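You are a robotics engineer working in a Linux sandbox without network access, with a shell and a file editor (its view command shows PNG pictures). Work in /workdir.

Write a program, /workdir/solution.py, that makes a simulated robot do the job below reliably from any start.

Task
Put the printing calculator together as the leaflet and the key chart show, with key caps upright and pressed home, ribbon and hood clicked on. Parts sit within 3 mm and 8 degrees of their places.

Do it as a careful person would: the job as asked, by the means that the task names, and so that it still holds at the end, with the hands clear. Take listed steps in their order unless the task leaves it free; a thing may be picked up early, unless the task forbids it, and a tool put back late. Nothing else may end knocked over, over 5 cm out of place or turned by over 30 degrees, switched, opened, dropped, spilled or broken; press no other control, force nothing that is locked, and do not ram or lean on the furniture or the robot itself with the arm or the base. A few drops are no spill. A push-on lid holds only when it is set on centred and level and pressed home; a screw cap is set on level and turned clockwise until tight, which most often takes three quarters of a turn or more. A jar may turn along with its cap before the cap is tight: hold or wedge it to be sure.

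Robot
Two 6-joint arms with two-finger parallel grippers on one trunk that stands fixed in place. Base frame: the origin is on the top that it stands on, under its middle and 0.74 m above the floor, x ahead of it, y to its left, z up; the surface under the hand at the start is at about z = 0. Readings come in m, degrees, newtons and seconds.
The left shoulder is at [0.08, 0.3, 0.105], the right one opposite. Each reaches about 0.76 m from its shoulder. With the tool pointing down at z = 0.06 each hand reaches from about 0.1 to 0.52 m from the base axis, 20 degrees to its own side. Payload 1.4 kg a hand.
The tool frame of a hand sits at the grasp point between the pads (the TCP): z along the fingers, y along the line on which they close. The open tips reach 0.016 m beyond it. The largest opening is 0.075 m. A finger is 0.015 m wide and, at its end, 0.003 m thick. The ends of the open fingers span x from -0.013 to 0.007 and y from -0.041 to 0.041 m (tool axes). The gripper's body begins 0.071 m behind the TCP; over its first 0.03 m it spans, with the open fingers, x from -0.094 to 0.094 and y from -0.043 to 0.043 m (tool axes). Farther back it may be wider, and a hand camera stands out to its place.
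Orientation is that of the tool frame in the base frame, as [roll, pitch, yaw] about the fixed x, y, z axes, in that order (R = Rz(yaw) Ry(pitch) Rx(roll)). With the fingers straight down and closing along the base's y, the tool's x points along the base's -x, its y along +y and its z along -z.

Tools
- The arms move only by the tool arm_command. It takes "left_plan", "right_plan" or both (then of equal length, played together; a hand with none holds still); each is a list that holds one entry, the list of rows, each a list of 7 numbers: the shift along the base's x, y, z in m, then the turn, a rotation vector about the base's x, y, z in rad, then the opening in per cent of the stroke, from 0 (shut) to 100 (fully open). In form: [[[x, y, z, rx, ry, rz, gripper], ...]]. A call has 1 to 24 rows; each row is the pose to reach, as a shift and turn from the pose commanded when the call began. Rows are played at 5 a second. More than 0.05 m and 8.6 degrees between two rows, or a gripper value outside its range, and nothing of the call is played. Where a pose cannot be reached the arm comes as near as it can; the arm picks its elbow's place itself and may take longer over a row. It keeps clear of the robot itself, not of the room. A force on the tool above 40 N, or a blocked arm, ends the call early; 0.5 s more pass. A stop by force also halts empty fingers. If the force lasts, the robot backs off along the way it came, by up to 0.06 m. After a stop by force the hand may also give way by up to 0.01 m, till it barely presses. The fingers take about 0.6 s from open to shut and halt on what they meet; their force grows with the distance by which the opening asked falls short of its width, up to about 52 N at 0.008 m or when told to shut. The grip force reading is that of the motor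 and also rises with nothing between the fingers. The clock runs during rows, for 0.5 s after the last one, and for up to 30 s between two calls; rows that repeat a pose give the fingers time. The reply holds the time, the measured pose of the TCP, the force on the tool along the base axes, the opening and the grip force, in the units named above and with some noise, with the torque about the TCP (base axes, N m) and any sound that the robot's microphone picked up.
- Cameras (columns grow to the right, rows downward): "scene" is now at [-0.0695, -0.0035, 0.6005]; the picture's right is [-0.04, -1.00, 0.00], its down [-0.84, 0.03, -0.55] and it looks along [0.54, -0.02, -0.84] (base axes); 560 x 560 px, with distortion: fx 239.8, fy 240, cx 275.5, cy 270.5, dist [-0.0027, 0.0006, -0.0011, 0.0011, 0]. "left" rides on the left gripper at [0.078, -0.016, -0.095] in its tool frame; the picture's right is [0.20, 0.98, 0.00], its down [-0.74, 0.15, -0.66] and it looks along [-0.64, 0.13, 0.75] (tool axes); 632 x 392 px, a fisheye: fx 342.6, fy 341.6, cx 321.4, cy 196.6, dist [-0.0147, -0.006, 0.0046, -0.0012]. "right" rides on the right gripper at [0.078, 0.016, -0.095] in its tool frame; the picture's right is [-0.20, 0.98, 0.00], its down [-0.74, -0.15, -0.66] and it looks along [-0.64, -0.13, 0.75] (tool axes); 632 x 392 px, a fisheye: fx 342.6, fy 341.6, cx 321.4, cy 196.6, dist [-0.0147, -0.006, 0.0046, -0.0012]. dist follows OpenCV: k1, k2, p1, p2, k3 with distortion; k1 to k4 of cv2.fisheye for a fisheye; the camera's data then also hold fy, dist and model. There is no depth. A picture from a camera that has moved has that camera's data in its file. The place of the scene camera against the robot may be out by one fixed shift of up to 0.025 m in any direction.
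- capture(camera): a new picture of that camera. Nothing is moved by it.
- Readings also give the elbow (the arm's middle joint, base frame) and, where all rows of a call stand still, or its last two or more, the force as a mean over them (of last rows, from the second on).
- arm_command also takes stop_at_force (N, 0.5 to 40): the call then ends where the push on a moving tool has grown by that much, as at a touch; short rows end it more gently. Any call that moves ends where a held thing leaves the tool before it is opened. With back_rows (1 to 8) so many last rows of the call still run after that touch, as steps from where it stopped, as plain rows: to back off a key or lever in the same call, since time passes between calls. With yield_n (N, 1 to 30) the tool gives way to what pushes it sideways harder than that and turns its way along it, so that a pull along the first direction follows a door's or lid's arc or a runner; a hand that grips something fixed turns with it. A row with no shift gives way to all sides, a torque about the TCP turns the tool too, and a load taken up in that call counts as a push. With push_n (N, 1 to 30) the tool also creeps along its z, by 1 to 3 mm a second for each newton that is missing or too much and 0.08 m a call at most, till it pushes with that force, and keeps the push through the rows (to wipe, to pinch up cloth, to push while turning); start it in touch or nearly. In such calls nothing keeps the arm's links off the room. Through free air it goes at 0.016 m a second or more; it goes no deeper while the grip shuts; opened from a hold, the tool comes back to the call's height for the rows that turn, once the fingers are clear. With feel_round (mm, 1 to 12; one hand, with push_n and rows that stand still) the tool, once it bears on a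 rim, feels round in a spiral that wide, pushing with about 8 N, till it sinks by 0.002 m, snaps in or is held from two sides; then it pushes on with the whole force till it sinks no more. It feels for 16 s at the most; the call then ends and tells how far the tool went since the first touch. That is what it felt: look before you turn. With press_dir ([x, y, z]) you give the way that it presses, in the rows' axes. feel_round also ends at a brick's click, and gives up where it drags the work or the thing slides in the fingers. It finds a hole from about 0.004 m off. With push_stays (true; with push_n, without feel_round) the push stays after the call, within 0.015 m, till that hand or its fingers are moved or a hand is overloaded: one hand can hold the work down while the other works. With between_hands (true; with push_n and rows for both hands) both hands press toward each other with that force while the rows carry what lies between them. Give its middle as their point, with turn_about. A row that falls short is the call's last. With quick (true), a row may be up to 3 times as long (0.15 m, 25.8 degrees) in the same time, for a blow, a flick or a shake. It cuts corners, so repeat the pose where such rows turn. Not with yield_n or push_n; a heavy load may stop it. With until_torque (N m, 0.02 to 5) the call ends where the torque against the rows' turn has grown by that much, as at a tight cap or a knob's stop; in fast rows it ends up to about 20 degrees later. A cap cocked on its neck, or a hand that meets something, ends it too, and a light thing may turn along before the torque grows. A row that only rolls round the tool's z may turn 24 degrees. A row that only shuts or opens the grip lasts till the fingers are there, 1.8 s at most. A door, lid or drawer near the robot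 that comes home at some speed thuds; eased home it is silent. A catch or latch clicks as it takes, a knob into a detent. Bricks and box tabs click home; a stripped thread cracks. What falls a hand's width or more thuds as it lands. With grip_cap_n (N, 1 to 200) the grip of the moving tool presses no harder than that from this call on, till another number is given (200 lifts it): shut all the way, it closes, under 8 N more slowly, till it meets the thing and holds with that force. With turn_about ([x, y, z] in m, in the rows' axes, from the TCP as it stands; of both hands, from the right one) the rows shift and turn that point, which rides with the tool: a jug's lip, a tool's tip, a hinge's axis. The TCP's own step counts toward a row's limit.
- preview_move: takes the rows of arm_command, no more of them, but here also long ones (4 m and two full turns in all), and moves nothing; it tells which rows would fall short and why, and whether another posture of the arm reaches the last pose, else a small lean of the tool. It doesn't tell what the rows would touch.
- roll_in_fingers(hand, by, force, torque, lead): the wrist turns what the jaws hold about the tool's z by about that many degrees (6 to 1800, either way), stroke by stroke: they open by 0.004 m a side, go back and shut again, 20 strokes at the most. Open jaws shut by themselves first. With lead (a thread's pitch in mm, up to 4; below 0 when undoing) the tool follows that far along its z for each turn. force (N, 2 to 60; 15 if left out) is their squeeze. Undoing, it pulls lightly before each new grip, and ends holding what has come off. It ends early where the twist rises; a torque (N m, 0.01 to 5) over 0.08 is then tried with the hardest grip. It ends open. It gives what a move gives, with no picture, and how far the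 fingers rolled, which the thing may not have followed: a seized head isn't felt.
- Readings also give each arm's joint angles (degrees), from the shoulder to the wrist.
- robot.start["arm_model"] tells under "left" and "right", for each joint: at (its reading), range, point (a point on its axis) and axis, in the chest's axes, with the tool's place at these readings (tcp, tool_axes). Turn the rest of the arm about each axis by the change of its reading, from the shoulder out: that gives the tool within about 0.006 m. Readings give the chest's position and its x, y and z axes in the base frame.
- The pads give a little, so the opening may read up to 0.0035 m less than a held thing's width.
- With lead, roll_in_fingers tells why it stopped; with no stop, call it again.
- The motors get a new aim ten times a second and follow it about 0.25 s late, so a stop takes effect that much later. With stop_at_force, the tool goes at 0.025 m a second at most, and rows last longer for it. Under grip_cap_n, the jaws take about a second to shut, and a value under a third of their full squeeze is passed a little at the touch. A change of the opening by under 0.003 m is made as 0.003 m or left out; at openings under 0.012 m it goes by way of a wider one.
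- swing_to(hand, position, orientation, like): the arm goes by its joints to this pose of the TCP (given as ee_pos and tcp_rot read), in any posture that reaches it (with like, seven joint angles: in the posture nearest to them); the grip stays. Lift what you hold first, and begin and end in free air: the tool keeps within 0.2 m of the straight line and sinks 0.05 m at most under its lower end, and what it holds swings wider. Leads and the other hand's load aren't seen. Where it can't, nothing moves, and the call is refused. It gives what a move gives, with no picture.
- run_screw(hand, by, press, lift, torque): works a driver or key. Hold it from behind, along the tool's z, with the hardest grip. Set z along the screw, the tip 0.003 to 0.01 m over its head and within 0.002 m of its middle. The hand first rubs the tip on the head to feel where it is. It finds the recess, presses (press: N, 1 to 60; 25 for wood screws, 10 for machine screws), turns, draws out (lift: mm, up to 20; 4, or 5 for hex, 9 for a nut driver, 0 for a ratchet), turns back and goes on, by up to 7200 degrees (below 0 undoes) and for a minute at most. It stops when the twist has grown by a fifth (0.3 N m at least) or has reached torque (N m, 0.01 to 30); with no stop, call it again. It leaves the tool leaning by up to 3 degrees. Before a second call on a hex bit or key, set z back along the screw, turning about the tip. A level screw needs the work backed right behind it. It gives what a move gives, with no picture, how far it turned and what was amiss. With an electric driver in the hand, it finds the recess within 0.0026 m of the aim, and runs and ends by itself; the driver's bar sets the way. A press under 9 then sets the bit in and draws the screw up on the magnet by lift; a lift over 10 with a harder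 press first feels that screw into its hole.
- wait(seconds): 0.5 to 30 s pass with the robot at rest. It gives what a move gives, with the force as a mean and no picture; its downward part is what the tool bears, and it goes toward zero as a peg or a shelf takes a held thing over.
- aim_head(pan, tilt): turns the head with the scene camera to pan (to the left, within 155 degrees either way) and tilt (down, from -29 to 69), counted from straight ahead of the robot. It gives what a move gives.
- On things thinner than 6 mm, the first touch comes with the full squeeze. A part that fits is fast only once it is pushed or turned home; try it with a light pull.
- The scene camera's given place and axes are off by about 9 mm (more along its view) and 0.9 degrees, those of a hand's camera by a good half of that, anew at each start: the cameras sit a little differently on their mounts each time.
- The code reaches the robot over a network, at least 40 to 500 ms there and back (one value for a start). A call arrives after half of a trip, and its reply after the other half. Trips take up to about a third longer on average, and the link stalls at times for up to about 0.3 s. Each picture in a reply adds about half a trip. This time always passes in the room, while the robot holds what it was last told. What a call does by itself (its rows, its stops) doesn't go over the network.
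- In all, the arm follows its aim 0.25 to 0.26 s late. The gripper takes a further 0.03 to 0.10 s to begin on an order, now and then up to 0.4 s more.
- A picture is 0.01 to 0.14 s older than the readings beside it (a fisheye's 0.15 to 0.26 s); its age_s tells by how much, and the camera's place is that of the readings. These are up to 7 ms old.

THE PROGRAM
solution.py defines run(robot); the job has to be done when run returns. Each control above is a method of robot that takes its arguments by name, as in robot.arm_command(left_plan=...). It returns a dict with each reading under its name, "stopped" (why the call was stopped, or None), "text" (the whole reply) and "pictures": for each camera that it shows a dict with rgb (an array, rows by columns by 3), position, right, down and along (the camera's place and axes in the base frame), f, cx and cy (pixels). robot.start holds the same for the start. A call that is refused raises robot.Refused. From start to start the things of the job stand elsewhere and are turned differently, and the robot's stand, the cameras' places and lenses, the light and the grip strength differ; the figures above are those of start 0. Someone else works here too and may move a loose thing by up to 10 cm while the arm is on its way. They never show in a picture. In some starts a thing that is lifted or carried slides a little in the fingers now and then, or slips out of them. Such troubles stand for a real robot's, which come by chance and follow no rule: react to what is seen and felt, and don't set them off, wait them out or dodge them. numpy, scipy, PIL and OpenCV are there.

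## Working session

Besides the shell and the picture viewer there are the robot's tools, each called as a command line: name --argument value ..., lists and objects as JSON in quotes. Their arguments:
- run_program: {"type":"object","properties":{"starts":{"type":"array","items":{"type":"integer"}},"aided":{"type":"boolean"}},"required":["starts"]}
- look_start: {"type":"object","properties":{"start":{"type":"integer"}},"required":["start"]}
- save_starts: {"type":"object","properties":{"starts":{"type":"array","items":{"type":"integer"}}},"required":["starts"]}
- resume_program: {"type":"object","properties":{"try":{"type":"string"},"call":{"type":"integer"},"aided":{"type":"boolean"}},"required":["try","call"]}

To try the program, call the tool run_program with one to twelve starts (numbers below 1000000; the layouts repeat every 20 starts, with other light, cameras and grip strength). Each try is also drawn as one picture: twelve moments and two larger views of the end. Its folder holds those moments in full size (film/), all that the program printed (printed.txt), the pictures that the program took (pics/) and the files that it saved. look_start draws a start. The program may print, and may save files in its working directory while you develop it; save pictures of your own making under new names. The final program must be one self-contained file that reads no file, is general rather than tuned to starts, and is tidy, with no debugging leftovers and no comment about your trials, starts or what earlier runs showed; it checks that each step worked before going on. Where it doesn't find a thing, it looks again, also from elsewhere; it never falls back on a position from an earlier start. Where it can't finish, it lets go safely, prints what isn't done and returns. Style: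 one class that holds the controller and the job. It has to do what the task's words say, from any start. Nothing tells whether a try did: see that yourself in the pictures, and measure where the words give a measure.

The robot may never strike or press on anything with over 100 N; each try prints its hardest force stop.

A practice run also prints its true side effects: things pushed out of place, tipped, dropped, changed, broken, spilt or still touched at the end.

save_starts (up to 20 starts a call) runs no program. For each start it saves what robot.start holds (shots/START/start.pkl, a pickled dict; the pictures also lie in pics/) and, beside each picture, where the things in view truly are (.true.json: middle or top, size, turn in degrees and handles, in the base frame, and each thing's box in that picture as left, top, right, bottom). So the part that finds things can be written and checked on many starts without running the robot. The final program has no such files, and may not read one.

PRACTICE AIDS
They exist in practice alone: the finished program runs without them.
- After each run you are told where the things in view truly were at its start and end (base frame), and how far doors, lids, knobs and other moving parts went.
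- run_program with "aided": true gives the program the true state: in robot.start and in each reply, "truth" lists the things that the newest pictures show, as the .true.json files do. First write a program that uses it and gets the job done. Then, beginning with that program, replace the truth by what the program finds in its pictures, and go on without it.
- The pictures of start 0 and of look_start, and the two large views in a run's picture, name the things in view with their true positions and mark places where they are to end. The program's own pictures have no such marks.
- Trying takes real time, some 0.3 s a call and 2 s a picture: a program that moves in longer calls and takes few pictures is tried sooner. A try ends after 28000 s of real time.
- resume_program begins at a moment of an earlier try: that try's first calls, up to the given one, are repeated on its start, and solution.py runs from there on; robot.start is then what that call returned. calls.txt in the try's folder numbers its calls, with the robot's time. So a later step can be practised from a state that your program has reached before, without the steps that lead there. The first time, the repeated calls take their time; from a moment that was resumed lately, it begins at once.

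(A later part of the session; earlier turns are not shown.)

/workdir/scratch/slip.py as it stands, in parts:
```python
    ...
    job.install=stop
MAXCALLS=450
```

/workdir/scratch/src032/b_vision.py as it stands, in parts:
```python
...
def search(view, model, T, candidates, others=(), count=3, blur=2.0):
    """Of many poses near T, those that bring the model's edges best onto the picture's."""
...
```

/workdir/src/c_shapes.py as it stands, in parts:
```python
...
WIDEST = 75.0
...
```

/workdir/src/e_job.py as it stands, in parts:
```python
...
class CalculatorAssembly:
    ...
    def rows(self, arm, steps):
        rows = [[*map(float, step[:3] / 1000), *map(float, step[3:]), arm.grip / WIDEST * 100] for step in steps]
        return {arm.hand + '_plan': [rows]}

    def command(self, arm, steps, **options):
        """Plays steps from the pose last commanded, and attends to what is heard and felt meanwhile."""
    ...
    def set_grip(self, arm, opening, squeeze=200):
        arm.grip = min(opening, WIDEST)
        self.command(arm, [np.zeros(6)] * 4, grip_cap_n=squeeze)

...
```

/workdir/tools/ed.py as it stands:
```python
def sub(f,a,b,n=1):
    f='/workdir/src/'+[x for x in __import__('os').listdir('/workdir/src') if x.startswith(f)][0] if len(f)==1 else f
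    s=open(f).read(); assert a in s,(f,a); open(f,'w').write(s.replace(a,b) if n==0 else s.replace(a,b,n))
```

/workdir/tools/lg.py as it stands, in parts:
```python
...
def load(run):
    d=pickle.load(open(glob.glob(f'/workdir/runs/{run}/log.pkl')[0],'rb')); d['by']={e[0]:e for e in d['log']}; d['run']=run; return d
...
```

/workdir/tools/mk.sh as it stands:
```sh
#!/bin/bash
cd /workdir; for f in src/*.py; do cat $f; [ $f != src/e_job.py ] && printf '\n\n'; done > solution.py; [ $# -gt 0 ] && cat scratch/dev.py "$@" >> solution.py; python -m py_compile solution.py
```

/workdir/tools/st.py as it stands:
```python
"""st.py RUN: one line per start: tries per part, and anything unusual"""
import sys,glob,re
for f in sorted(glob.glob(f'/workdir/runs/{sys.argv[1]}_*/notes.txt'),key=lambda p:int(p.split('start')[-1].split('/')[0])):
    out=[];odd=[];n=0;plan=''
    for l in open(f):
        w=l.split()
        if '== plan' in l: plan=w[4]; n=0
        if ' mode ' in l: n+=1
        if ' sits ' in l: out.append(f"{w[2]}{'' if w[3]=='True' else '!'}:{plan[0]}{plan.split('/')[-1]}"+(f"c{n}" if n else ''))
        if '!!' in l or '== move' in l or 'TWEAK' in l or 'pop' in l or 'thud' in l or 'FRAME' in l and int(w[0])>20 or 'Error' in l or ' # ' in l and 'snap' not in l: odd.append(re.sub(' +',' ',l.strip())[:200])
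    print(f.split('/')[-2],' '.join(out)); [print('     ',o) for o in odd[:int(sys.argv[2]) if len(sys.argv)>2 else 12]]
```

```bash
cd /workdir && for s in 304 210 305 303; do echo "-- $s"; sed -n '/== plan roll/,/Traceback/p' runs/034_start$s/notes.txt | grep -v ' scan \|mode\|Traceback' | cut -c1-170; done; python tools/st.py 034
```

```text
-- 304
76 == plan roll r90/30 spare 24 merit 37 [ -10.3  -188.2    28.51] [0.   0.   0.03]
84 picked q 0.61 0.61 [ 0.03 -1.63  0.48] 47.4
87   off [-0.41  2.67 55.48 -0.59 -0.3   0.14] inhand [-0.69 -0.2  -2.89  0.87] q 0.82 0.82 reg 0.78 371 F [1.3, -0.2, 0.3]
89   off [ 1.75 -2.53 36.38 -0.28  0.49 -0.11] inhand [-0.72 -0.18 -2.89  0.78] q 0.94 0.94 reg 0.71 359 F [1.1, 0.8, -0.7]
91   off [-1.04  1.62 41.1  -0.07 -0.11  0.2 ] inhand [-0.67 -0.2  -2.86  0.94] q 0.85 0.85 reg 0.75 385 F [0.1, 1.0, -0.8]
93   off [ 1.15 -1.09 25.67 -0.02  0.07 -0.2 ] inhand [-0.82 -0.21 -2.91  0.73] q 0.79 0.79 reg 0.68 297 F [1.7, 0.0, 0.4]
95   off [ 1.72 -2.18 -1.07 -0.11  0.17 -0.3 ] inhand [-0.86 -0.14 -2.87  0.73] q 0.66 0.66 reg 0.59 122 F [0.9, 1.1, 0.5]
95   pressed True
99 sits roll True [-0.41 -1.92 -0.04  0.3   0.97 -0.02] q 0.48 0.48 reg 0.62 357
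-- 210
77 == plan roll r90/10 spare 24 merit 38 [ -10.83 -189.05   28.35] [0.   0.   0.17]
87 picked q 0.82 0.82 [-1.85 -2.18 -0.34] 47.4
90   off [-0.55  3.67 54.41  0.39 -0.2   0.62] inhand [-1.85  0.05 -2.21 -0.61] q 0.90 0.90 reg 0.84 428 F [-0.1, -0.8, -0.7]
92   off [ 1.65 -2.04 34.67 -0.38  0.75  0.01] inhand [-1.87  0.05 -2.27 -0.54] q 0.94 0.94 reg 0.85 421 F [1.0, 1.1, -0.6]
94   off [ 0.28 -0.18 41.98 -0.23  0.12  0.07] inhand [-1.87  0.06 -2.28 -0.45] q 0.91 0.91 reg 0.84 426 F [2.2, 1.0, -0.2]
96   off [ 1.05  0.15 26.88  0.28 -0.07 -0.03] inhand [-1.86  0.03 -2.24 -0.7 ] q 0.89 0.89 reg 0.87 370 F [3.3, 2.4, 1.2]
98   off [-0.28 -0.42  0.08  0.28 -0.49 -0.38] inhand [-2.1   0.06 -2.29 -0.29] q 0.78 0.78 reg 0.73 207 F [1.3, 1.2, 2.5]
98   pressed True
102 sits roll True [-0.34 -0.51 -0.38  0.42  0.11 -0.02] q 0.85 0.85 reg 0.76 378
-- 305
83 == plan roll r90/30 spare 24 merit 37 [ -10.39 -188.72   28.8 ] [0.   0.   0.21]
91 picked q 0.83 0.83 [-0.02  0.77  0.13] 47.3
94   off [-1.08  0.62 53.53 -0.59  0.14  0.52] inhand [-0.7  -0.12 -0.11  0.22] q 0.94 0.94 reg 0.82 422 F [-0.2, 0.2, -1.0]
96   off [ 0.93 -0.75 36.29 -0.2   0.6   0.01] inhand [-0.73 -0.08 -0.11  0.19] q 0.95 0.95 reg 0.81 444 F [0.2, 1.3, -1.0]
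98   off [-0.3   0.16 26.38  0.15 -0.03  0.09] inhand [-0.85 -0.09 -0.13  0.14] q 0.87 0.87 reg 0.76 399 F [2.2, -0.1, -0.9]
100   off [ 0.42 -0.67 -0.72  0.08 -0.1  -0.06] inhand [-0.84 -0.12 -0.08  0.2 ] q 0.64 0.64 reg 0.72 289 F [5.3, 3.5, 1.6]
100   pressed True
104 sits roll True [-0.09 -1.61  0.19  0.19 -0.14  0.1 ] q 0.56 0.56 reg 0.72 424
-- 303
80 == plan roll l-90/5 spare 24 merit 37 [  -7.75 -188.21   29.01] [0.   0.   0.18]
92 picked q 0.65 0.65 [ 0.97 -2.44  0.09] 47.5
95   off [-2.41 -4.4  56.73 -0.74  0.34 -1.38] inhand [ 0.8   0.17 -2.87 -0.93] q 0.78 0.78 reg 0.90 486 F [-0.7, 0.6, -1.0]
97   off [ 0.65  1.35 36.12  0.04  0.42  0.21] inhand [ 0.83  0.17 -2.9  -0.91] q 0.85 0.85 reg 0.84 422 F [0.9, -0.5, -0.7]
99   off [-0.33  0.66 24.87 -0.23  0.42  0.08] inhand [ 0.91  0.18 -2.9  -1.17] q 0.88 0.88 reg 0.83 388 F [1.4, -1.1, -0.6]
101   off [ 0.41  0.2   0.82 -0.74 -0.65 -0.08] inhand [ 0.72  0.16 -2.92 -1.21] q 0.70 0.70 reg 0.70 244 F [2.2, -0.6, 1.5]
101   pressed True
105 sits roll True [ 0.02  0.43  0.66 -0.84 -0.09 -0.19] q 0.81 0.81 reg 0.76 389
034_start210 ribbon:r10c1 hood:r20c1 roll:r10c1
034_start303 ribbon:r30c1 hood:r30c1 roll:l5c1
034_start304 ribbon:r20c1 hood:r20c1 roll:r30c1
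034_start305 ribbon:r20c2 hood:r20c1 roll:r30c1
```

```bash
cd /workdir && cat > scratch/p36.py <<'EOF'
import sys; sys.path.insert(0,'/workdir/tools')
from ed import sub
sub('e','''    def set_grip(self, arm, opening, squeeze=200):
        arm.grip = min(opening, WIDEST)
        self.command(arm, [np.zeros(6)] * 4, grip_cap_n=squeeze)
''','''    def set_grip(self, arm, opening):
        arm.grip = min(opening, WIDEST)
        self.command(arm, [np.zeros(6)] * 4)
''')
sub('e','self.set_grip(arm, 0, part.squeeze)','self.set_grip(arm, 0)')
sub('e','''    def command(self, arm, steps, **options):''','''    def command(self, arm, steps):''')
sub('e','''self.robot.arm_command(**self.rows(arm, steps), **options)''','''self.robot.arm_command(**self.rows(arm, steps))''')
sub('c','''    down; press: the force that clicks it on; squeeze: the grip's force; rides: how far it rides up between the
    fingers as they shut.
''','''    down; press: the force that clicks it on; rides: how far it rides up between the fingers as they shut.
''')
sub('c',"'rolls': False, 'squeeze': 200, ","'rolls': False, ")
sub('c',"press=0, squeeze=30, rolls=True","press=0, rolls=True")
EOF
python scratch/p36.py; awk 'length>120' src/*.py; grep -n "squeeze\|options" src/*.py; cp -r src scratch/src035
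sed -i "1s/.*/SLIPS=None; STOP='none'; SALT=11; WHERE=['carry','carry','creep','rise']/; s/^MAXCALLS=450/MAXCALLS=1000/" scratch/slip.py; tools/mk.sh scratch/e7.py scratch/slip.py
```

```text
(no output)
```

run_program --starts '[0,2,3,6,7,10]' --aided true

```text
start 0: the program ran to its end; ended at 555 s after 266 calls; force stops 0; side effects: none; picture: runs/035_start0/film.png
truly, at the start (base frame, m): paper roll middle [0.34, -0.185, 0.028], turned -90.0 degrees; zero key cap middle [0.226, 0.244, 0.011], turned -98.0 degrees; one key cap middle [0.344, 0.244, 0.011], turned -91.0 degrees; two key cap middle [0.255, -0.17, 0.011], turned 6.0 degrees; three key cap middle [0.404, 0.184, 0.011], turned -94.0 degrees; four key cap middle [0.284, 0.244, 0.011], turned -177.0 degrees; five key cap middle [0.404, 0.304, 0.011], turned -97.0 degrees; six key cap middle [0.255, -0.29, 0.011], turned -90.0 degrees; seven key cap middle [0.344, 0.184, 0.011], turned 7.0 degrees; eight key cap middle [0.255, -0.23, 0.011], turned -93.0 degrees; nine key cap middle [0.344, 0.304, 0.011], turned -176.0 degrees; total key cap middle [0.284, 0.184, 0.011], turned -96.0 degrees; plus key cap middle [0.404, 0.244, 0.011], turned -89.0 degrees; minus key cap middle [0.284, 0.304, 0.011], turned 8.0 degrees; ribbon cassette middle [0.34, -0.285, 0.012], turned -90.0 degrees; printer hood middle [0.423, -0.23, 0.016], turned -90.0 degrees
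truly, at the end (base frame, m): paper roll middle [0.457, 0.001, 0.078], turned -90.0 degrees; zero key cap middle [0.226, 0.244, 0.011], turned -98.0 degrees; one key cap middle [0.344, 0.244, 0.011], turned -91.0 degrees; two key cap middle [0.255, -0.17, 0.011], turned 6.0 degrees; three key cap middle [0.404, 0.184, 0.011], turned -94.0 degrees; four key cap middle [0.284, 0.244, 0.011], turned -177.0 degrees; five key cap middle [0.404, 0.304, 0.011], turned -97.0 degrees; six key cap middle [0.255, -0.29, 0.011], turned -90.0 degrees; seven key cap middle [0.338, 0.052, 0.058], turned -90.0 degrees; eight key cap middle [0.338, 0.021, 0.058], turned -91.0 degrees; nine key cap middle [0.336, 0.094, 0.007], turned 30.0 degrees; total key cap middle [0.284, 0.184, 0.011], turned -96.0 degrees; plus key cap middle [0.404, 0.244, 0.011], turned -89.0 degrees; minus key cap middle [0.284, 0.304, 0.011], turned 8.0 degrees; printer hood middle [0.389, 0.0, 0.062], turned -90.0 degrees; key tray middle [0.324, 0.244, 0.006], turned -90.0 degrees
setback: 9 has slipped out of the fingers
setback: 9 is not to be found within reach
FAILED KeyboardInterrupt()
calls 266 pictures 75 cpu 220 clock 555.2

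start 2: the program ran to its end; ended at 1577 s after 776 calls; force stops 2, the hardest at 43 N; side effects: none; picture: runs/035_start2/film.png
truly, at the start (base frame, m): paper roll middle [0.29, -0.185, 0.028], turned -90.0 degrees; zero key cap middle [0.178, 0.229, 0.011], turned -100.0 degrees; one key cap middle [0.296, 0.225, 0.011], turned -93.0 degrees; two key cap middle [0.205, -0.17, 0.011], turned 6.0 degrees; three key cap middle [0.354, 0.163, 0.011], turned -96.0 degrees; four key cap middle [0.236, 0.227, 0.011], turned -179.0 degrees; five key cap middle [0.357, 0.283, 0.011], turned -99.0 degrees; six key cap middle [0.205, -0.29, 0.011], turned -90.0 degrees; seven key cap middle [0.294, 0.165, 0.011], turned 5.0 degrees; eight key cap middle [0.205, -0.23, 0.011], turned -93.0 degrees; nine key cap middle [0.297, 0.285, 0.011], turned -178.0 degrees; total key cap middle [0.234, 0.167, 0.011], turned -98.0 degrees; plus key cap middle [0.355, 0.223, 0.011], turned -91.0 degrees; minus key cap middle [0.237, 0.287, 0.011], turned 6.0 degrees; ribbon cassette middle [0.29, -0.285, 0.012], turned -90.0 degrees; printer hood middle [0.373, -0.23, 0.016], turned -90.0 degrees
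truly, at the end (base frame, m): paper roll middle [0.399, -0.04, 0.078], turned -62.0 degrees; zero key cap middle [0.178, 0.229, 0.011], turned -100.0 degrees; one key cap middle [0.216, -0.081, 0.046], turned -62.0 degrees; two key cap middle [0.105, -0.329, 0.009], turned 166.0 degrees; three key cap middle [0.354, 0.163, 0.011], turned -96.0 degrees; four key cap middle [0.244, -0.067, 0.052], turned -62.0 degrees; five key cap middle [0.258, -0.094, 0.052], turned -62.0 degrees; six key cap middle [0.273, -0.121, 0.052], turned -62.0 degrees; seven key cap middle [0.271, -0.052, 0.058], turned -62.0 degrees; eight key cap middle [0.286, -0.079, 0.058], turned -61.0 degrees; nine key cap middle [0.3, -0.107, 0.058], turned -62.0 degrees; total key cap middle [0.234, 0.167, 0.011], turned -98.0 degrees; plus key cap middle [0.292, -0.157, 0.052], turned -64.0 degrees; minus key cap middle [0.319, -0.142, 0.058], turned -61.0 degrees; printer hood middle [0.34, -0.074, 0.062], turned -62.0 degrees; printing calculator middle [0.306, -0.092, 0.045], turned -62.0 degrees
setback: - has slipped out of the fingers
setback: the left hand fell short
setback: 6 is not to be seen between the fingers
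setback: stopped in row 15 (right hand): the force on the tool passed its limit at 43 N (the readings are from after the stop); the commanded pose is now the measured one
setback: stopped in row 1 (right hand): the force on the tool passed its limit at 40 N (the readings are from after the stop); the commanded pose is now the measured one
setback: the calculator is not where it was
setback: the left hand does not see the calculator
setback: the left hand does not see the calculator
setback: the calculator is not where it was
setback: the left hand does not see the calculator
setback: 2 is not to be found within reach
FAILED KeyboardInterrupt()
calls 776 pictures 190 cpu 352 clock 1576.8

start 3: the program ran to its end; ended at 865 s after 474 calls; force stops 0; side effects: none; picture: runs/035_start3/film.png
truly, at the start (base frame, m): paper roll middle [0.34, -0.085, 0.028], turned -90.0 degrees; zero key cap middle [0.224, 0.333, 0.011], turned -98.0 degrees; one key cap middle [0.342, 0.334, 0.011], turned -91.0 degrees; two key cap middle [0.255, -0.07, 0.011], turned 6.0 degrees; three key cap middle [0.402, 0.274, 0.011], turned -94.0 degrees; four key cap middle [0.282, 0.333, 0.011], turned -177.0 degrees; five key cap middle [0.401, 0.394, 0.011], turned -97.0 degrees; six key cap middle [0.255, -0.19, 0.011], turned -90.0 degrees; seven key cap middle [0.342, 0.274, 0.011], turned 7.0 degrees; eight key cap middle [0.255, -0.13, 0.011], turned -93.0 degrees; nine key cap middle [0.341, 0.394, 0.011], turned -176.0 degrees; total key cap middle [0.282, 0.273, 0.011], turned -96.0 degrees; plus key cap middle [0.402, 0.334, 0.011], turned -89.0 degrees; minus key cap middle [0.281, 0.393, 0.011], turned 8.0 degrees; ribbon cassette middle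 [0.34, -0.185, 0.012], turned -90.0 degrees; printer hood middle [0.423, -0.13, 0.016], turned -90.0 degrees
truly, at the end (base frame, m): paper roll middle [0.457, 0.1, 0.078], turned -90.0 degrees; zero key cap middle [0.245, 0.121, 0.04], turned -91.0 degrees; one key cap middle [0.276, 0.152, 0.046], turned -90.0 degrees; two key cap middle [0.276, 0.121, 0.046], turned -91.0 degrees; three key cap middle [0.276, 0.09, 0.046], turned -90.0 degrees; four key cap middle [0.307, 0.152, 0.052], turned -90.0 degrees; five key cap middle [0.307, 0.121, 0.052], turned -90.0 degrees; six key cap middle [0.307, 0.09, 0.052], turned -91.0 degrees; seven key cap middle [0.338, 0.152, 0.058], turned -93.0 degrees; eight key cap middle [0.338, 0.121, 0.058], turned -90.0 degrees; nine key cap middle [0.338, 0.09, 0.058], turned -90.0 degrees; total key cap middle [0.276, 0.05, 0.046], turned -90.0 degrees; plus key cap middle [0.307, 0.05, 0.052], turned -90.0 degrees; minus key cap middle [0.338, 0.05, 0.058], turned -90.0 degrees; printer hood middle [0.389, 0.1, 0.062], turned -90.0 degrees; key tray middle [0.322, 0.334, 0.006], turned -90.0 degrees
setback: 8 has slipped out of the fingers
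setback: 3 has slipped out of the fingers
the calculator is put together
calls 474 pictures 126 cpu 169 clock 865.0

start 6: the program ran to its end; ended at 1397 s after 612 calls; force stops 0; side effects: none; picture: runs/035_start6/film.png
truly, at the start (base frame, m): paper roll middle [0.34, -0.135, 0.028], turned -90.0 degrees; zero key cap middle [0.23, 0.314, 0.011], turned -98.0 degrees; one key cap middle [0.348, 0.315, 0.011], turned -91.0 degrees; two key cap middle [0.255, -0.12, 0.011], turned 6.0 degrees; three key cap middle [0.408, 0.255, 0.011], turned -94.0 degrees; four key cap middle [0.288, 0.314, 0.011], turned -177.0 degrees; five key cap middle [0.408, 0.375, 0.011], turned -97.0 degrees; six key cap middle [0.255, -0.24, 0.011], turned -90.0 degrees; seven key cap middle [0.348, 0.255, 0.011], turned 7.0 degrees; eight key cap middle [0.255, -0.18, 0.011], turned -93.0 degrees; nine key cap middle [0.348, 0.375, 0.011], turned -176.0 degrees; total key cap middle [0.288, 0.254, 0.011], turned -96.0 degrees; plus key cap middle [0.408, 0.315, 0.011], turned -89.0 degrees; minus key cap middle [0.288, 0.374, 0.011], turned 8.0 degrees; ribbon cassette middle [0.34, -0.235, 0.012], turned -90.0 degrees; printer hood middle [0.423, -0.18, 0.016], turned -90.0 degrees
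truly, at the end (base frame, m): paper roll middle [0.458, 0.05, 0.078], turned -90.0 degrees; zero key cap middle [0.245, 0.071, 0.04], turned -90.0 degrees; one key cap middle [0.276, 0.102, 0.046], turned -90.0 degrees; two key cap middle [0.276, 0.071, 0.046], turned -90.0 degrees; three key cap middle [0.276, 0.04, 0.046], turned -90.0 degrees; four key cap middle [0.307, 0.102, 0.052], turned -90.0 degrees; five key cap middle [0.307, 0.071, 0.052], turned -90.0 degrees; six key cap middle [0.307, 0.04, 0.052], turned -91.0 degrees; seven key cap middle [0.338, 0.102, 0.058], turned -90.0 degrees; eight key cap middle [0.338, 0.071, 0.058], turned -90.0 degrees; nine key cap middle [0.338, 0.04, 0.058], turned -90.0 degrees; total key cap middle [0.276, 0.0, 0.046], turned -90.0 degrees; plus key cap middle [0.307, 0.0, 0.052], turned -90.0 degrees; minus key cap middle [0.338, 0.0, 0.058], turned -90.0 degrees; printer hood middle [0.389, 0.05, 0.062], turned -90.0 degrees; key tray middle [0.328, 0.315, 0.006], turned -90.0 degrees
setback: 7 has slipped out of the fingers
setback: 2 has slipped out of the fingers
the calculator is put together
calls 612 pictures 155 cpu 320 clock 1396.7

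start 7: the program ran to its end; ended at 1055 s after 579 calls; force stops 0; side effects: none; picture: runs/035_start7/film.png
truly, at the start (base frame, m): paper roll middle [0.29, -0.185, 0.028], turned -90.0 degrees; zero key cap middle [0.178, 0.256, 0.011], turned -102.0 degrees; one key cap middle [0.296, 0.248, 0.011], turned -95.0 degrees; two key cap middle [0.205, -0.17, 0.011], turned 6.0 degrees; three key cap middle [0.351, 0.184, 0.011], turned -98.0 degrees; four key cap middle [0.236, 0.252, 0.011], turned 179.0 degrees; five key cap middle [0.36, 0.303, 0.011], turned -101.0 degrees; six key cap middle [0.205, -0.29, 0.011], turned -90.0 degrees; seven key cap middle [0.292, 0.188, 0.011], turned 3.0 degrees; eight key cap middle [0.205, -0.23, 0.011], turned -93.0 degrees; nine key cap middle [0.3, 0.308, 0.011], turned 180.0 degrees; total key cap middle [0.232, 0.192, 0.011], turned -100.0 degrees; plus key cap middle [0.356, 0.243, 0.011], turned -93.0 degrees; minus key cap middle [0.24, 0.312, 0.011], turned 4.0 degrees; ribbon cassette middle [0.29, -0.285, 0.012], turned -90.0 degrees; printer hood middle [0.373, -0.23, 0.016], turned -90.0 degrees
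truly, at the end (base frame, m): paper roll middle [0.406, 0.001, 0.078], turned -90.0 degrees; zero key cap middle [0.194, 0.022, 0.04], turned -91.0 degrees; one key cap middle [0.226, 0.053, 0.046], turned -91.0 degrees; two key cap middle [0.225, 0.022, 0.046], turned -90.0 degrees; three key cap middle [0.225, -0.009, 0.046], turned -91.0 degrees; four key cap middle [0.257, 0.053, 0.052], turned -91.0 degrees; five key cap middle [0.256, 0.022, 0.052], turned -91.0 degrees; six key cap middle [0.256, -0.009, 0.052], turned -91.0 degrees; seven key cap middle [0.288, 0.053, 0.058], turned -90.0 degrees; eight key cap middle [0.287, 0.022, 0.058], turned -90.0 degrees; nine key cap middle [0.287, -0.009, 0.058], turned -91.0 degrees; total key cap middle [0.225, -0.049, 0.046], turned -89.0 degrees; plus key cap middle [0.256, -0.049, 0.052], turned -91.0 degrees; minus key cap middle [0.287, -0.049, 0.058], turned -89.0 degrees; printer hood middle [0.338, 0.0, 0.062], turned -91.0 degrees; key tray middle [0.276, 0.249, 0.006], turned -94.0 degrees
setback: 3 has slipped out of the fingers
the calculator is put together
calls 579 pictures 149 cpu 221 clock 1054.8

start 10: the program ran to its end; ended at 1622 s after 756 calls; force stops 0; side effects: none; picture: runs/035_start10/film.png
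truly, at the start (base frame, m): paper roll middle [0.34, -0.235, 0.028], turned -90.0 degrees; zero key cap middle [0.236, 0.219, 0.011], turned -99.0 degrees; one key cap middle [0.354, 0.216, 0.011], turned -92.0 degrees; two key cap middle [0.255, -0.22, 0.011], turned 6.0 degrees; three key cap middle [0.412, 0.155, 0.011], turned -95.0 degrees; four key cap middle [0.294, 0.217, 0.011], turned -178.0 degrees; five key cap middle [0.415, 0.275, 0.011], turned -98.0 degrees; six key cap middle [0.255, -0.34, 0.011], turned -90.0 degrees; seven key cap middle [0.352, 0.156, 0.011], turned 6.0 degrees; eight key cap middle [0.255, -0.28, 0.011], turned -93.0 degrees; nine key cap middle [0.355, 0.276, 0.011], turned -177.0 degrees; total key cap middle [0.292, 0.157, 0.011], turned -97.0 degrees; plus key cap middle [0.414, 0.215, 0.011], turned -90.0 degrees; minus key cap middle [0.295, 0.277, 0.011], turned 7.0 degrees; ribbon cassette middle [0.34, -0.335, 0.012], turned -90.0 degrees; printer hood middle [0.423, -0.28, 0.016], turned -90.0 degrees
truly, at the end (base frame, m): paper roll middle [0.458, -0.05, 0.078], turned -90.0 degrees; zero key cap middle [0.245, -0.029, 0.04], turned -89.0 degrees; one key cap middle [0.276, 0.002, 0.046], turned -91.0 degrees; two key cap middle [0.276, -0.029, 0.046], turned -89.0 degrees; three key cap middle [0.276, -0.06, 0.046], turned -90.0 degrees; four key cap middle [0.307, 0.002, 0.052], turned -90.0 degrees; five key cap middle [0.307, -0.029, 0.052], turned -90.0 degrees; six key cap middle [0.307, -0.06, 0.052], turned -89.0 degrees; seven key cap middle [0.338, 0.002, 0.058], turned -90.0 degrees; eight key cap middle [0.338, -0.029, 0.058], turned -90.0 degrees; nine key cap middle [0.338, -0.06, 0.058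], turned -90.0 degrees; total key cap middle [0.276, -0.1, 0.046], turned -90.0 degrees; plus key cap middle [0.307, -0.1, 0.052], turned -90.0 degrees; minus key cap middle [0.338, -0.1, 0.058], turned -90.0 degrees; printer hood middle [0.389, -0.05, 0.062], turned -90.0 degrees; hood tray middle [0.34, -0.28, 0.006], turned -90.0 degrees
setback: 8 has slipped out of the fingers
setback: 3 has slipped out of the fingers
the calculator is put together
calls 756 pictures 176 cpu 396 clock 1621.5
```

```bash
cd /workdir; sed -n '/TWEAK/,$p' runs/035_start2/notes.txt | grep -v ' scan \|mode' | sed 's/  */ /g; s/\[ /[/g' | cut -c1-210 | awk '/== plan 5/{f=1} f' | head -70
```

```text
254 == plan 5 l-0/10 spare 24 merit 39 [57.11 286.49 9.94] [0. 0. -8.99]
264 picked q 0.94 0.85 [-1.08 -3.95 -0.42] 16.2
266 # arm_command None ["left hand out of reach, approached as far as the arm can: row 8 (row 8: the arm would meet the robot's body; short by 0.005 m and 0.0 degrees)"]
266 !! set_on the left hand fell short
275 set down [56.78 283.74 8.91]
277 suspects [([57.0, 284.0, 8.0], [57.0, 284.0, 18.0], 2), ([-1.0, 285.0, 8.0], [-7.0, 281.0, 17.0], 2), ([-59.0, 293.0, 8.0], [-64.0, 288.0, 18.0], 2)]
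283 tumbled 0.83 1.24 1 [56.45 284.69 8.02] [-0.63 -0.39 -6.74]
285 == plan 5 l-0/20 spare 24 merit 37 [56.32 284.63 9.13] [0. 0. -6.05]
292 picked q 0.74 0.89 [-1.91 -0.34 0.24] 16.1
297 off [2.43 1.97 28.69 0.52 -1.78 0.09] inhand [-2.28 -0.35 -0.8 -1.27] q 0.92 0.83 reg 0.63 467 F [-0.1, 0.3, 0.5]
299 off [-0.93 0.37 13.25 0.43 1.21 0.13] inhand [-2.3 -0.28 -0.63 -0.14] q 0.77 0.83 reg 0.63 474 F [-0.3, 0.7, 0.4]
301 off [-0.49 -0.49 1.62 0.02 0.73 -0.51] inhand [-2.43 -0.29 -0.55 0.55] q 0.66 0.88 reg 0.61 478 F [-0.6, -0.6, 7.6]
302 # arm_command None ['heard: snap']
302 pressed True
306 sits 5 True [1. 0.11 -0.57 0.36 1.03 -0.94] q 0.93 0.94 reg 0.60 457
317 == plan 6 r90/5 spare 24 merit 35 [-95.02 -295.41 9.85] [0. 0. -0.18]
325 picked q 0.75 0.85 [0.23 -1.49 -0.04] 16.3
328 off [-2.2 0.43 28.5 0.29 -0.72 -0.06] inhand [0.72 -0.08 -1.07 0.15] q 0.93 0.65 reg 0.57 381 F [-1.2, 0.0, 1.0]
330 off [1.37 -0.57 11.14 -0.46 0.83 -0.15] inhand [0.63 0.03 -1.18 0.3 ] q 0.74 0.72 reg 0.67 424 F [0.4, 0.5, 1.2]
332 off [0.97 -2.67 -0.93 7.26 -0.86 -1.03] inhand [2.69 -1.06 2.38 -7.41] q 0.55 0.27 reg 0.67 392 F [1.1, 0.3, 6.6]
334 pressed False
334 felt [0.4 -5.04 2.25]
336 off [-1.6 -4.98 2.49 0.21 -1.46 -1.52] inhand [5.03 0.04 -2.11 -8.6 ] q 0.63 0.31 reg 0.69 305 F [0.6, 0.5, 3.7]
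338 pressed False
338 felt [-2.04 -6.9 5.98]
340 off [3.48 12.42 15.35 3.44 -1.59 0.22] inhand [6.36 0.62 -5.62 -8.23] q 0.58 0.26 reg 0.69 323 F [-0.2, 1.8, 6.4]
340 felt [3.88 14.58 12.01]
342 !! watch 6 is not to be seen between the fingers
342 !! set_on 6 is not to be seen between the fingers
345 # arm_command stopped in row 15 (right hand): the force on the tool passed its limit at 43 N (the readings are from after the stop); the commanded pose is now the m ['stopped in row 15 (right hand): the for
345 !! set_down stopped in row 15 (right hand): the force on the tool passed its limit at 43 N (the readings are from after the stop); the commanded pose is now the measured one
351 suspects [([-50.0, -267.0, 8.0], [-55.0, -262.0, 18.0], 2), ([109.0, -129.0, 8.0], [102.0, -126.0, 17.0], 2), ([-9.0, -104.0, 7.0], [-15.0, -103.0, 17.0], 2), ([154.0, -275.0, 49.0], [146.0, -271.0, 57.0], 
357 tumbled 0.87 1.26 1 [-55.55 -262.58 11.23] [-179.73 0.31 169.04]
361 == move 6 r-0/24 spare 24 merit -26 [-55.55 -262.58 11.23] [-179.73 0.31 169.04] tool -11/24 -> 90/-36 at [-60. -260. 14.34] left 49
368 picked q 0.84 0.84 [-1.05 -2.16 0.08] 16.1
374 # arm_command stopped in row 1 (right hand): the force on the tool passed its limit at 40 N (the readings are from after the stop); the commanded pose is now the me ['stopped in row 1 (right hand): the forc
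374 !! set_down stopped in row 1 (right hand): the force on the tool passed its limit at 40 N (the readings are from after the stop); the commanded pose is now the measured one
376 suspects [([-46.0, -243.0, 7.0], [-52.0, -238.0, 18.0], 3), ([109.0, -129.0, 8.0], [102.0, -126.0, 17.0], 2), ([-9.0, -104.0, 7.0], [-15.0, -103.0, 17.0], 2), ([-27.0, -53.0, 61.0], [-37.0, -51.0, 76.0], 3)
382 tumbled 0.79 1.20 1 [-51.42 -238.24 10.49] [-0.02 -0.28 -79.76]
384 == plan 6 r-0/10 spare 24 merit 39 [-51.05 -237.39 9.13] [0. 0. -78.87]
392 picked q 0.65 0.86 [-1.38 -0.98 -0.34] 16.2
395 !! watch the calculator is not where it was
395 !! set_on the calculator is not where it was
401 set down [-52.02 -241.12 9.93]
404 FRAME [8.53 -92.93 -2.03] [-0.28 0.01 28.42]
420 FRAME [-0.01 0. -1.99] [-0.28 0.01 -0.01]
436 FRAME [-0.02 0.02 -1.96] [-0.28 0.02 0.01]
462 suspects [([92.0, -185.0, 91.0], [87.0, -180.0, 97.0], 2), ([27.0, -37.0, 81.0], [22.0, -32.0, 91.0], 2), ([42.0, -228.0, 49.0], [37.0, -220.0, 57.0], 2), ([118.0, -136.0, 90.0], [112.0, -131.0, 96.0], 2), 
468 tumbled 0.48 0.63 0 [99.97 -184.06 88.66] [-27.38 33.93 -68.53]
472 == plan 6 None [-121.94 -97.09 11.6 ] [0. 0. -109.57]
532 == move 6 None [-121.94 -97.09 11.6 ] [0. 0. -109.57] None
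538 tumbled 0.50 0.69 0 [30.95 -27.74 78.64] [31.9 49.92 33.73]
541 == plan 6 l-90/20 spare 24 merit 33 [141.19 285.27 10.72] [0. 0. -31.97]
550 tumbled 0.50 0.70 0 [45.71 -220.81 54.38] [111.18 66.78 0.31]
552 == plan 6 r-0/10 spare 24 merit 35 [-125.11 -96.59 11.64] [0. 0. -106.49]
560 picked q 0.54 0.88 [1.28 -1.09 -0.01] 16.2
563 off [0.75 2.51 29.29 -0.55 -3.09 -0.11] inhand [0.74 0.66 -1.66 -2.63] q 0.79 0.78 reg 0.72 514 F [-0.2, 0.8, 0.1]
565 off [1.23 1.5 13.79 1.47 -0.58 0.22] inhand [0.71 0.61 -1.65 -2.24] q 0.71 0.88 reg 0.71 501 F [1.1, 0.1, 0.0]
567 off [-0.92 0.2 2.95 0.58 0.03 -0.01] inhand [0.69 0.71 -1.7 -2.5 ] q 0.67 0.84 reg 0.68 467 F [-0.5, 0.2, 7.5]
568 # arm_command None ['heard: snap']
568 pressed True
572 sits 6 True [0.26 -0.04 -0.68 0.36 -1.75 -0.67] q 1.00 0.90 reg 0.64 473
575 == plan + l-90/20 spare 24 merit 33 [190.6 257.37 10.02] [0. 0. -27.78]
583 picked q 0.63 0.86 [-0.76 -2.6 0.17] 16.3
587 !! watch the calculator is not where it was
587 !! set_on the calculator is not where it was
594 set down [193.54 251.62 8.92]
597 FRAME [-0.01 -0.01 -1.94] [-0.28 0.01 0.01]
613 FRAME [0.03 -0.03 -1.99] [-0.29 0.01 -0. ]
639 suspects [([194.0, 252.0, 8.0], [194.0, 252.0, 18.0], 2)]
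```

```bash
cd /workdir && sed -n '/TWEAK/,$p' runs/035_start0/notes.txt | grep -v 'mode' | sed 's/  */ /g; s/\[ /[/g' | cut -c1-250 | head -24
```

```text
157 TWEAK slip 9 carry 0.66
159 !! set_on 9 has slipped out of the fingers
161 suspects [([-10.0, 95.0, 7.0], [-45.0, 85.0, 57.0], 6), ([-42.0, 30.0, 54.0], [-42.0, 30.0, 70.0], 3)]
167 tumbled 0.81 1.21 1 [-13.53 93.56 6.1 ] [-179.84 0.44 119.88]
167 scan T:0.92 4:0.92 0:0.89 1:0.85 -:0.87 3:0.82 +:0.83 4:0.69 4:0.57
167 scan 3:0.87
167 == move 9 None [-13.53 93.56 6.1 ] [-179.84 0.44 119.88] None
173 tumbled 0.96 1.22 0 [-12.15 20.82 57.54] [1.38 -0.88 -89.91]
173 scan 4:0.93 T:0.86 1:0.87 3:0.81 +:0.78 -:0.72 4:0.68 -:0.55
173 scan 9:0.83 5:0.63
176 scan 4:0.92 T:0.88 1:0.88 3:0.82 +:0.77
180 scan +:0.89 3:0.82
183 scan 0:0.94 4:0.94 T:0.88 1:0.90 3:0.87 +:0.87 -:0.86 5:0.71 4:0.60
186 scan 4:0.94 0:0.92 1:0.92 T:0.87 +:0.85 -:0.81 4:0.70
189 scan 4:0.92 3:0.91 1:0.90 +:0.91 5:0.88 -:0.85 4:0.64
192 scan 2:0.84 6:0.82 T:0.76 4:0.75 6:0.72 6:0.73 -:0.70 5:0.58 +:0.61
196 scan 2:0.91 6:0.94
200 scan 0:0.89 T:0.87 4:0.88 1:0.84 -:0.81 9:0.62
204 scan 2:0.91 6:0.92
207 scan 
210 scan 2:0.88 6:0.84
214 scan 1:0.94 4:0.92 5:0.87 -:0.83 3:0.86 T:0.78 +:0.71 4:0.57
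217 scan 0:0.92 4:0.94 T:0.84 -:0.82 1:0.82 1:0.70 6:0.59
220 scan 1:0.93 +:0.94 5:0.91 3:0.87
```

```bash
cd /workdir && grep TWEAK runs/035_start2/notes.txt; cat > scratch/q7.py <<'EOF'
import sys; sys.path.insert(0,'/workdir/tools')
from lg import *
np.set_printoptions(suppress=True,precision=1,linewidth=220)
d=load('035_start2')
for n in list(range(324,350))+list(range(368,376)):
    _,name,k,x=d['by'][n]
    t={t['name'].split()[0]:t for t in x.get('truth',[])}
    tr=' '.join(f"{a} {np.array(t[a]['centre'])*1000} {t[a]['yaw']:.0f}" for a in ('six','printing') if a in t)
    if name!='arm_command': print(n,name,tr); continue
    h='right' if 'right_plan' in k else 'left'; rows=np.array(k[h+'_plan'][0])
    print(n,h,len(rows),'last',rows[-1,:3]*1000,np.array(x[h+'_ee_pos'])*1000,x[h+'_tcp_rot'],'open',x[h+'_opening'],'F',x[h+'_ft_force'],[l for l in x['text'].split('\n') if 'heard' in l],tr)
    if n in(345,374): print((rows[:,:3]*1000).round().tolist())
EOF
python scratch/q7.py; python tools/sv.py -z 035_start2 328,330,332,334,336,338,340,342
```

```text
195 TWEAK slip - carry 0.32
324 right 4 last [0. 0. 0.] [ 202.7 -290.6   21.4] [178.5, 5.3, -91.5] open 0.0163 F [-0.1, 0.6, 0.7] [] six [ 205. -290.   11.] -90
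325 right 3 last [ 0.2 -0.4 19.8] [ 203.  -290.1   38.4] [178.6, 5.5, -91.4] open 0.0163 F [0.2, -0.5, -0.7] [] six [ 205. -290.   27.] -90
326 preview_move six [ 205. -290.   27.] -90
327 right 23 last [ 55.2 276.1  51.6] [256.6 -13.2  94.3] [179.0, 5.3, -91.9] open 0.0163 F [-1.2, 0.0, 1.0] [] six [255. -10.  81.] -90 printing [300.   0.  45.] -90
328 capture six [255. -10.  81.] -90 printing [300.   0.  45.] -90
329 right 24 last [  1.9  -0.3 -15.5] [259.6 -13.9  77.8] [178.5, 4.9, -92.1] open 0.0163 F [0.4, 0.5, 1.2] [] six [258. -11.  64.] -90 printing [300.   0.  45.] -90
330 capture six [258. -11.  64.] -90 printing [300.   0.  45.] -90
331 right 24 last [ -1.2   0.4 -16.1] [257.1 -15.4  68.8] [179.0, 5.0, -92.1] open 0.0158 F [1.1, 0.3, 6.6] [] six [257. -21.  48.] -93 printing [300.   0.  45.] -90
332 capture six [257. -21.  48.] -93 printing [300.   0.  45.] -90
333 right 14 last [0. 0. 0.] [257.3 -15.4  68.8] [179.3, 5.2, -91.9] open 0.0158 F [-0.1, -0.5, 4.9] [] six [257. -22.  48.] -92 printing [300.   0.  45.] -90
334 right 14 last [0. 0. 0.] [257.2 -15.3  68.6] [179.5, 5.2, -91.9] open 0.0158 F [1.2, 0.8, 5.6] [] six [258. -22.  48.] -91 printing [300.   0.  45.] -90
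335 right 24 last [-0.3  6.3  0. ] [254.8 -13.2  68.3] [177.9, -3.3, -90.8] open 0.0158 F [0.6, 0.5, 3.7] [] six [255. -22.  49.] -93 printing [300.   0.  45.] -90
336 capture six [255. -22.  49.] -93 printing [300.   0.  45.] -90
337 right 14 last [0. 0. 0.] [256.2 -14.1  67.9] [178.4, -3.3, -90.9] open 0.0158 F [0.1, 0.9, 3.5] [] six [256. -23.  48.] -92 printing [300.   0.  45.] -90
338 right 14 last [0. 0. 0.] [255.5 -14.   67.4] [178.6, -3.4, -90.8] open 0.0158 F [0.8, 0.8, 4.9] [] six [256. -23.  48.] -91 printing [300.   0.  45.] -90
339 right 24 last [2.  6.9 0. ] [261.2   3.3  78.2] [178.2, 0.0, -89.3] open 0.0158 F [-0.2, 1.8, 6.4] [] six [260.  -3.  58.] -90 printing [300.   0.  45.] -90
340 capture six [261.  -3.  58.] -89 printing [300.   0.  45.] -90
341 right 24 last [ -3.6 -14.1   0. ] [255.1 -14.8  67.8] [175.3, -5.9, -89.4] open 0.0158 F [1.4, 2.0, 5.3] [] six [254. -24.  49.] -93 printing [300.   0.  45.] -90
342 capture six [254. -24.  49.] -93 printing [300.   0.  45.] -90
343 preview_move six [254. -24.  49.] -93 printing [300.   0.  45.] -90
344 right 21 last [ -51.4 -273.9  -28. ] [ 272.8 -172.8   65.1] [-165.9, 25.7, -76.3] open 0.0158 F [-5.1, 19.5, 17.6] [] six [ 279. -155.   55.] 83 printing [306. -92.  45.] -62
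345 right 24 last [-54.9 -91.7 -38.3] [ 243.9 -272.2   23. ] [-175.5, 2.9, -92.9] open 0.0163 F [-0.9, 0.6, 5.4] [] six [ 247. -258.   12.] 89
[[-2.0, -4.0, -2.0], [-5.0, -8.0, -3.0], [-7.0, -12.0, -5.0], [-10.0, -16.0, -7.0], [-12.0, -20.0, -8.0], [-14.0, -24.0, -10.0], [-17.0, -28.0, -12.0], [-19.0, -32.0, -13.0], [-21.0, -36.0, -15.0], [-24.0, -40.0, -17.0], [-26.0, -44.0, -18.0], [-29.0, -48.0, -20.0], [-31.0, -52.0, -22.0], [-33.0, -56.0, -23.0], [-36.0, -60.0, -25.0], [-38.0, -64.0, -27.0], [-41.0, -68.0, -28.0], [-43.0, -72.0, -30.0], [-45.0, -76.0, -32.0], [-48.0, -80.0, -33.0], [-50.0, -84.0, -35.0], [-52.0, -88.0, -37.0], [-55.0, -92.0, -38.0], [-55.0, -92.0, -38.0]]
346 right 2 last [ 0.1 -0.2 -6.2] [ 244.3 -273.3   23. ] [-175.4, 2.6, -93.0] open 0.0163 F [-0.8, 1.8, 10.7] [] six [ 247. -259.   12.] 89
347 right 3 last [-0. -0.  4.] [ 244.4 -273.7   23.3] [-175.3, 2.4, -92.9] open 0.0163 F [-1.0, 0.6, 5.6] [] six [ 247. -260.   12.] 89
348 right 4 last [0. 0. 0.] [ 241.9 -276.5   20.7] [-175.6, 1.6, -93.0] open 0.0264 F [-0.5, 0.0, 2.8] [] six [ 248. -260.   11.] 88
349 right 4 last [ 0.2 -0.6 34.8] [ 235.4 -280.3   49.4] [-177.2, 0.8, -92.9] open 0.0264 F [0.5, 0.3, 0.1] [] six [ 244. -261.   11.] 80
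368 right 3 last [ 0.  -0.3 19.8] [ 241.  -260.3   38.6] [179.9, 22.6, 167.1] open 0.0161 F [-0.8, 0.2, -0.8] [] six [ 243. -260.   28.] 79
369 preview_move six [ 243. -260.   28.] 79
370 preview_move six [ 243. -260.   28.] 79
371 right 21 last [-1.4  4.1  6.1] [ 242.4 -254.4   51.3] [-179.6, -35.2, -92.3] open 0.0161 F [0.3, 1.4, 4.4] [] six [ 243. -260.   41.] 179
372 right 7 last [ -2.9  -1.5 -29.6] [ 244.2 -256.5   49.8] [-178.5, -37.6, -91.1] open 0.0161 F [-1.5, 3.2, 26.6] [] six [ 247. -261.   43.] -179
373 right 3 last [-0. -0.  4.] [ 245.2 -255.4   51.3] [-178.0, -37.2, -91.3] open 0.0161 F [-2.5, 0.9, 23.9] [] six [ 247. -261.   43.] -179
374 right 4 last [0. 0. 0.] [ 243.3 -258.    56.2] [-178.8, -38.3, -90.6] open 0.021 F [-1.7, 0.1, 0.6] [] six [ 248. -238.   11.] -170
[[0.0, 0.0, 0.0], [0.0, 0.0, 0.0], [0.0, 0.0, 0.0], [0.0, 0.0, 0.0]]
375 right 19 last [   1.  -156.2   93.7] [ 245.2 -411.4  146.6] [179.7, 9.4, 177.3] open 0.026 F [1.4, -0.9, 0.4] [] six [ 248. -238.   11.] -170
```

View /workdir/scratch/o.png

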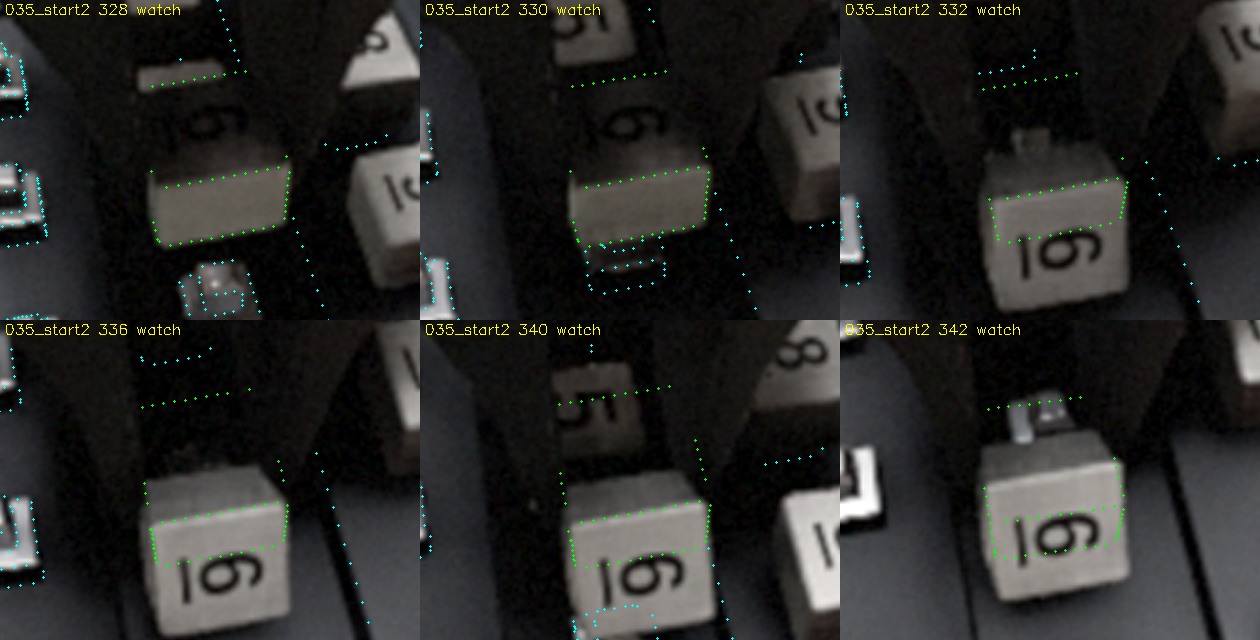

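```bash
cd /workdir && cat > scratch/q8.py <<'EOF'
import re,glob,numpy as np
rows=[]
for f in sorted(glob.glob('/workdir/runs/0[23]*/notes.txt')):
    run=f.split('/')[-2]
    if run<'022': continue
    part=None;first=None
    for l in open(f):
        w=l.split()
        if '== plan' in l: part=w[3]; first=None
        m=re.search(r'off \[(.*?)\] inhand \[(.*?)\] q ([\d.-]+) ([\d.-]+)',l)
        if m:
            s,q=float(m[3]),float(m[4]); ih=np.array(m[2].split(),float); off=np.array(m[1].split(),float)
            if first is None: first=(s,q,ih)
            rows.append((run,int(w[0]),part,s,q,first[0],first[1],ih,ih-first[2],off))
print(len(rows))
for kind,test in (('cap',lambda p:p not in('ribbon','hood','roll')),('ribbon',lambda p:p=='ribbon'),('hood',lambda p:p=='hood'),('roll',lambda p:p=='roll')):
    r=[x for x in rows if test(x[2])]; a=np.array([x[3:5] for x in r])
    print(kind,len(r),'share',np.percentile(a[:,0],[0,0.3,1,5,50]),'match',np.percentile(a[:,1],[0,0.3,1,5,50]))
np.set_printoptions(precision=1,suppress=True)
for x in rows:
    if x[4]<0.5 or x[3]+x[4]<1.05 or abs(x[7][3])>6 or np.abs(x[7][:3]).max()>5.5: print(x[0],x[1],x[2],'q %.2f %.2f first %.2f %.2f'%x[3:7],x[7],'off',x[9][:3])
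EOF
python scratch/q8.py | cut -c1-150
```

```text
1855
cap 1147 share [0.46    0.54438 0.6     0.69    0.87   ] match [0.26    0.32314 0.5546  0.74    0.87   ]
ribbon 258 share [0.42    0.43542 0.44    0.47    0.64   ] match [0.71   0.71   0.7157 0.74   0.8   ]
hood 206 share [0.41    0.46535 0.5215  0.6625  0.83   ] match [0.58   0.5923 0.735  0.89   0.93  ]
roll 244 share [0.57    0.59187 0.61    0.66    0.88   ] match [0.57    0.59187 0.61    0.66    0.88   ]
022_start112 128 7 q 0.80 0.83 first 0.84 0.79 [ 3.  -0.4 -6.5 -0.9] off [0.1 2.  4.1]
022_start112 130 7 q 0.50 0.80 first 0.84 0.79 [ 6.2 -0.3 -9.  -1.6] off [-0.1  0.6 11.5]
022_start112 132 7 q 0.82 0.83 first 0.84 0.79 [ 2.9 -0.5 -6.3 -1.2] off [-0.4 -1.2  9.4]
025_start7 122 hood q 0.41 0.60 first 0.41 0.60 [ 0.7  0.1 -0.   0.2] off [ 1.9  1.  38.6]
028_start0 373 - q 0.69 0.43 first 0.91 0.51 [-1.5 -0.4 -4.1 -3.9] off [-0.  -0.7 14.3]
028_start0 375 - q 0.87 0.29 first 0.91 0.51 [-1.6 -0.5 -2.7  1.5] off [-1.4 -0.7  2.4]
028_start4 295 8 q 0.77 0.82 first 0.77 0.82 [ 5.9 -1.2  3.2  0.4] off [-1.8 -4.4 25.9]
028_start4 297 8 q 0.77 0.81 first 0.77 0.82 [ 5.8 -1.2  3.2  0.6] off [-0.7  2.1 10. ]
028_start4 299 8 q 0.79 0.83 first 0.77 0.82 [ 5.8 -1.2  3.2  0.4] off [-1.1  0.3 12.7]
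028_start4 301 8 q 0.77 0.83 first 0.77 0.82 [ 5.8 -1.3  3.2  0.6] off [-0.3  0.3  2.5]
028_start4 305 8 q 0.74 0.86 first 0.77 0.82 [ 4.1 -2.1  5.7 -0.2] off [ 3.1 -0.7  0.2]
033_start301 74 hood q 0.87 0.94 first 0.88 0.94 [0.3 0.1 6.6 5.4] off [0.3 3.3 3.9]
033_start302 237 4 q 0.82 0.78 first 0.57 0.76 [-6.   0.9 -0.2  2.3] off [ 2.  -0.3  6.8]
033_start302 239 4 q 0.94 0.80 first 0.57 0.76 [-6.1  0.  -0.   2. ] off [0.2 0.  1. ]
033_start304 351 9 q 0.73 0.83 first 0.67 0.85 [ 6.4 -0.1 -1.6 -3.2] off [0.4 0.1 2.1]
033_start304 355 9 q 0.73 0.85 first 0.67 0.85 [ 6.4  0.  -1.6 -3. ] off [0.5 0.2 2.8]
033_start304 359 9 q 0.65 0.85 first 0.67 0.85 [ 8.4 -1.  -4.6 -0.9] off [-1.9 -0.9  6.2]
033_start304 361 9 q 0.62 0.83 first 0.67 0.85 [ 8.7 -1.3 -5.   1.2] off [-0.7 -0.5  9.6]
033_start304 363 9 q 0.74 0.90 first 0.67 0.85 [ 6.8  0.  -2.1  0. ] off [-0.5  0.1  3.4]
035_start2 332 6 q 0.55 0.27 first 0.93 0.65 [ 2.7 -1.1  2.4 -7.4] off [ 1.  -2.7 -0.9]
035_start2 336 6 q 0.63 0.31 first 0.93 0.65 [ 5.   0.  -2.1 -8.6] off [-1.6 -5.   2.5]
035_start2 340 6 q 0.58 0.26 first 0.93 0.65 [ 6.4  0.6 -5.6 -8.2] off [ 3.5 12.4 15.3]
035_start7 275 6 q 0.81 0.34 first 0.81 0.34 [ 0.3  0.4 -1.9 -0.6] off [-0.9  1.4 25.5]
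035_start7 279 6 q 0.68 0.45 first 0.81 0.34 [ 0.2  0.5 -1.9 -0.1] off [ 0.2 -0.1 13. ]
035_start7 281 6 q 0.76 0.49 first 0.81 0.34 [ 0.1  0.5 -2.  -0.6] off [-0.5  0.1  1.6]
```

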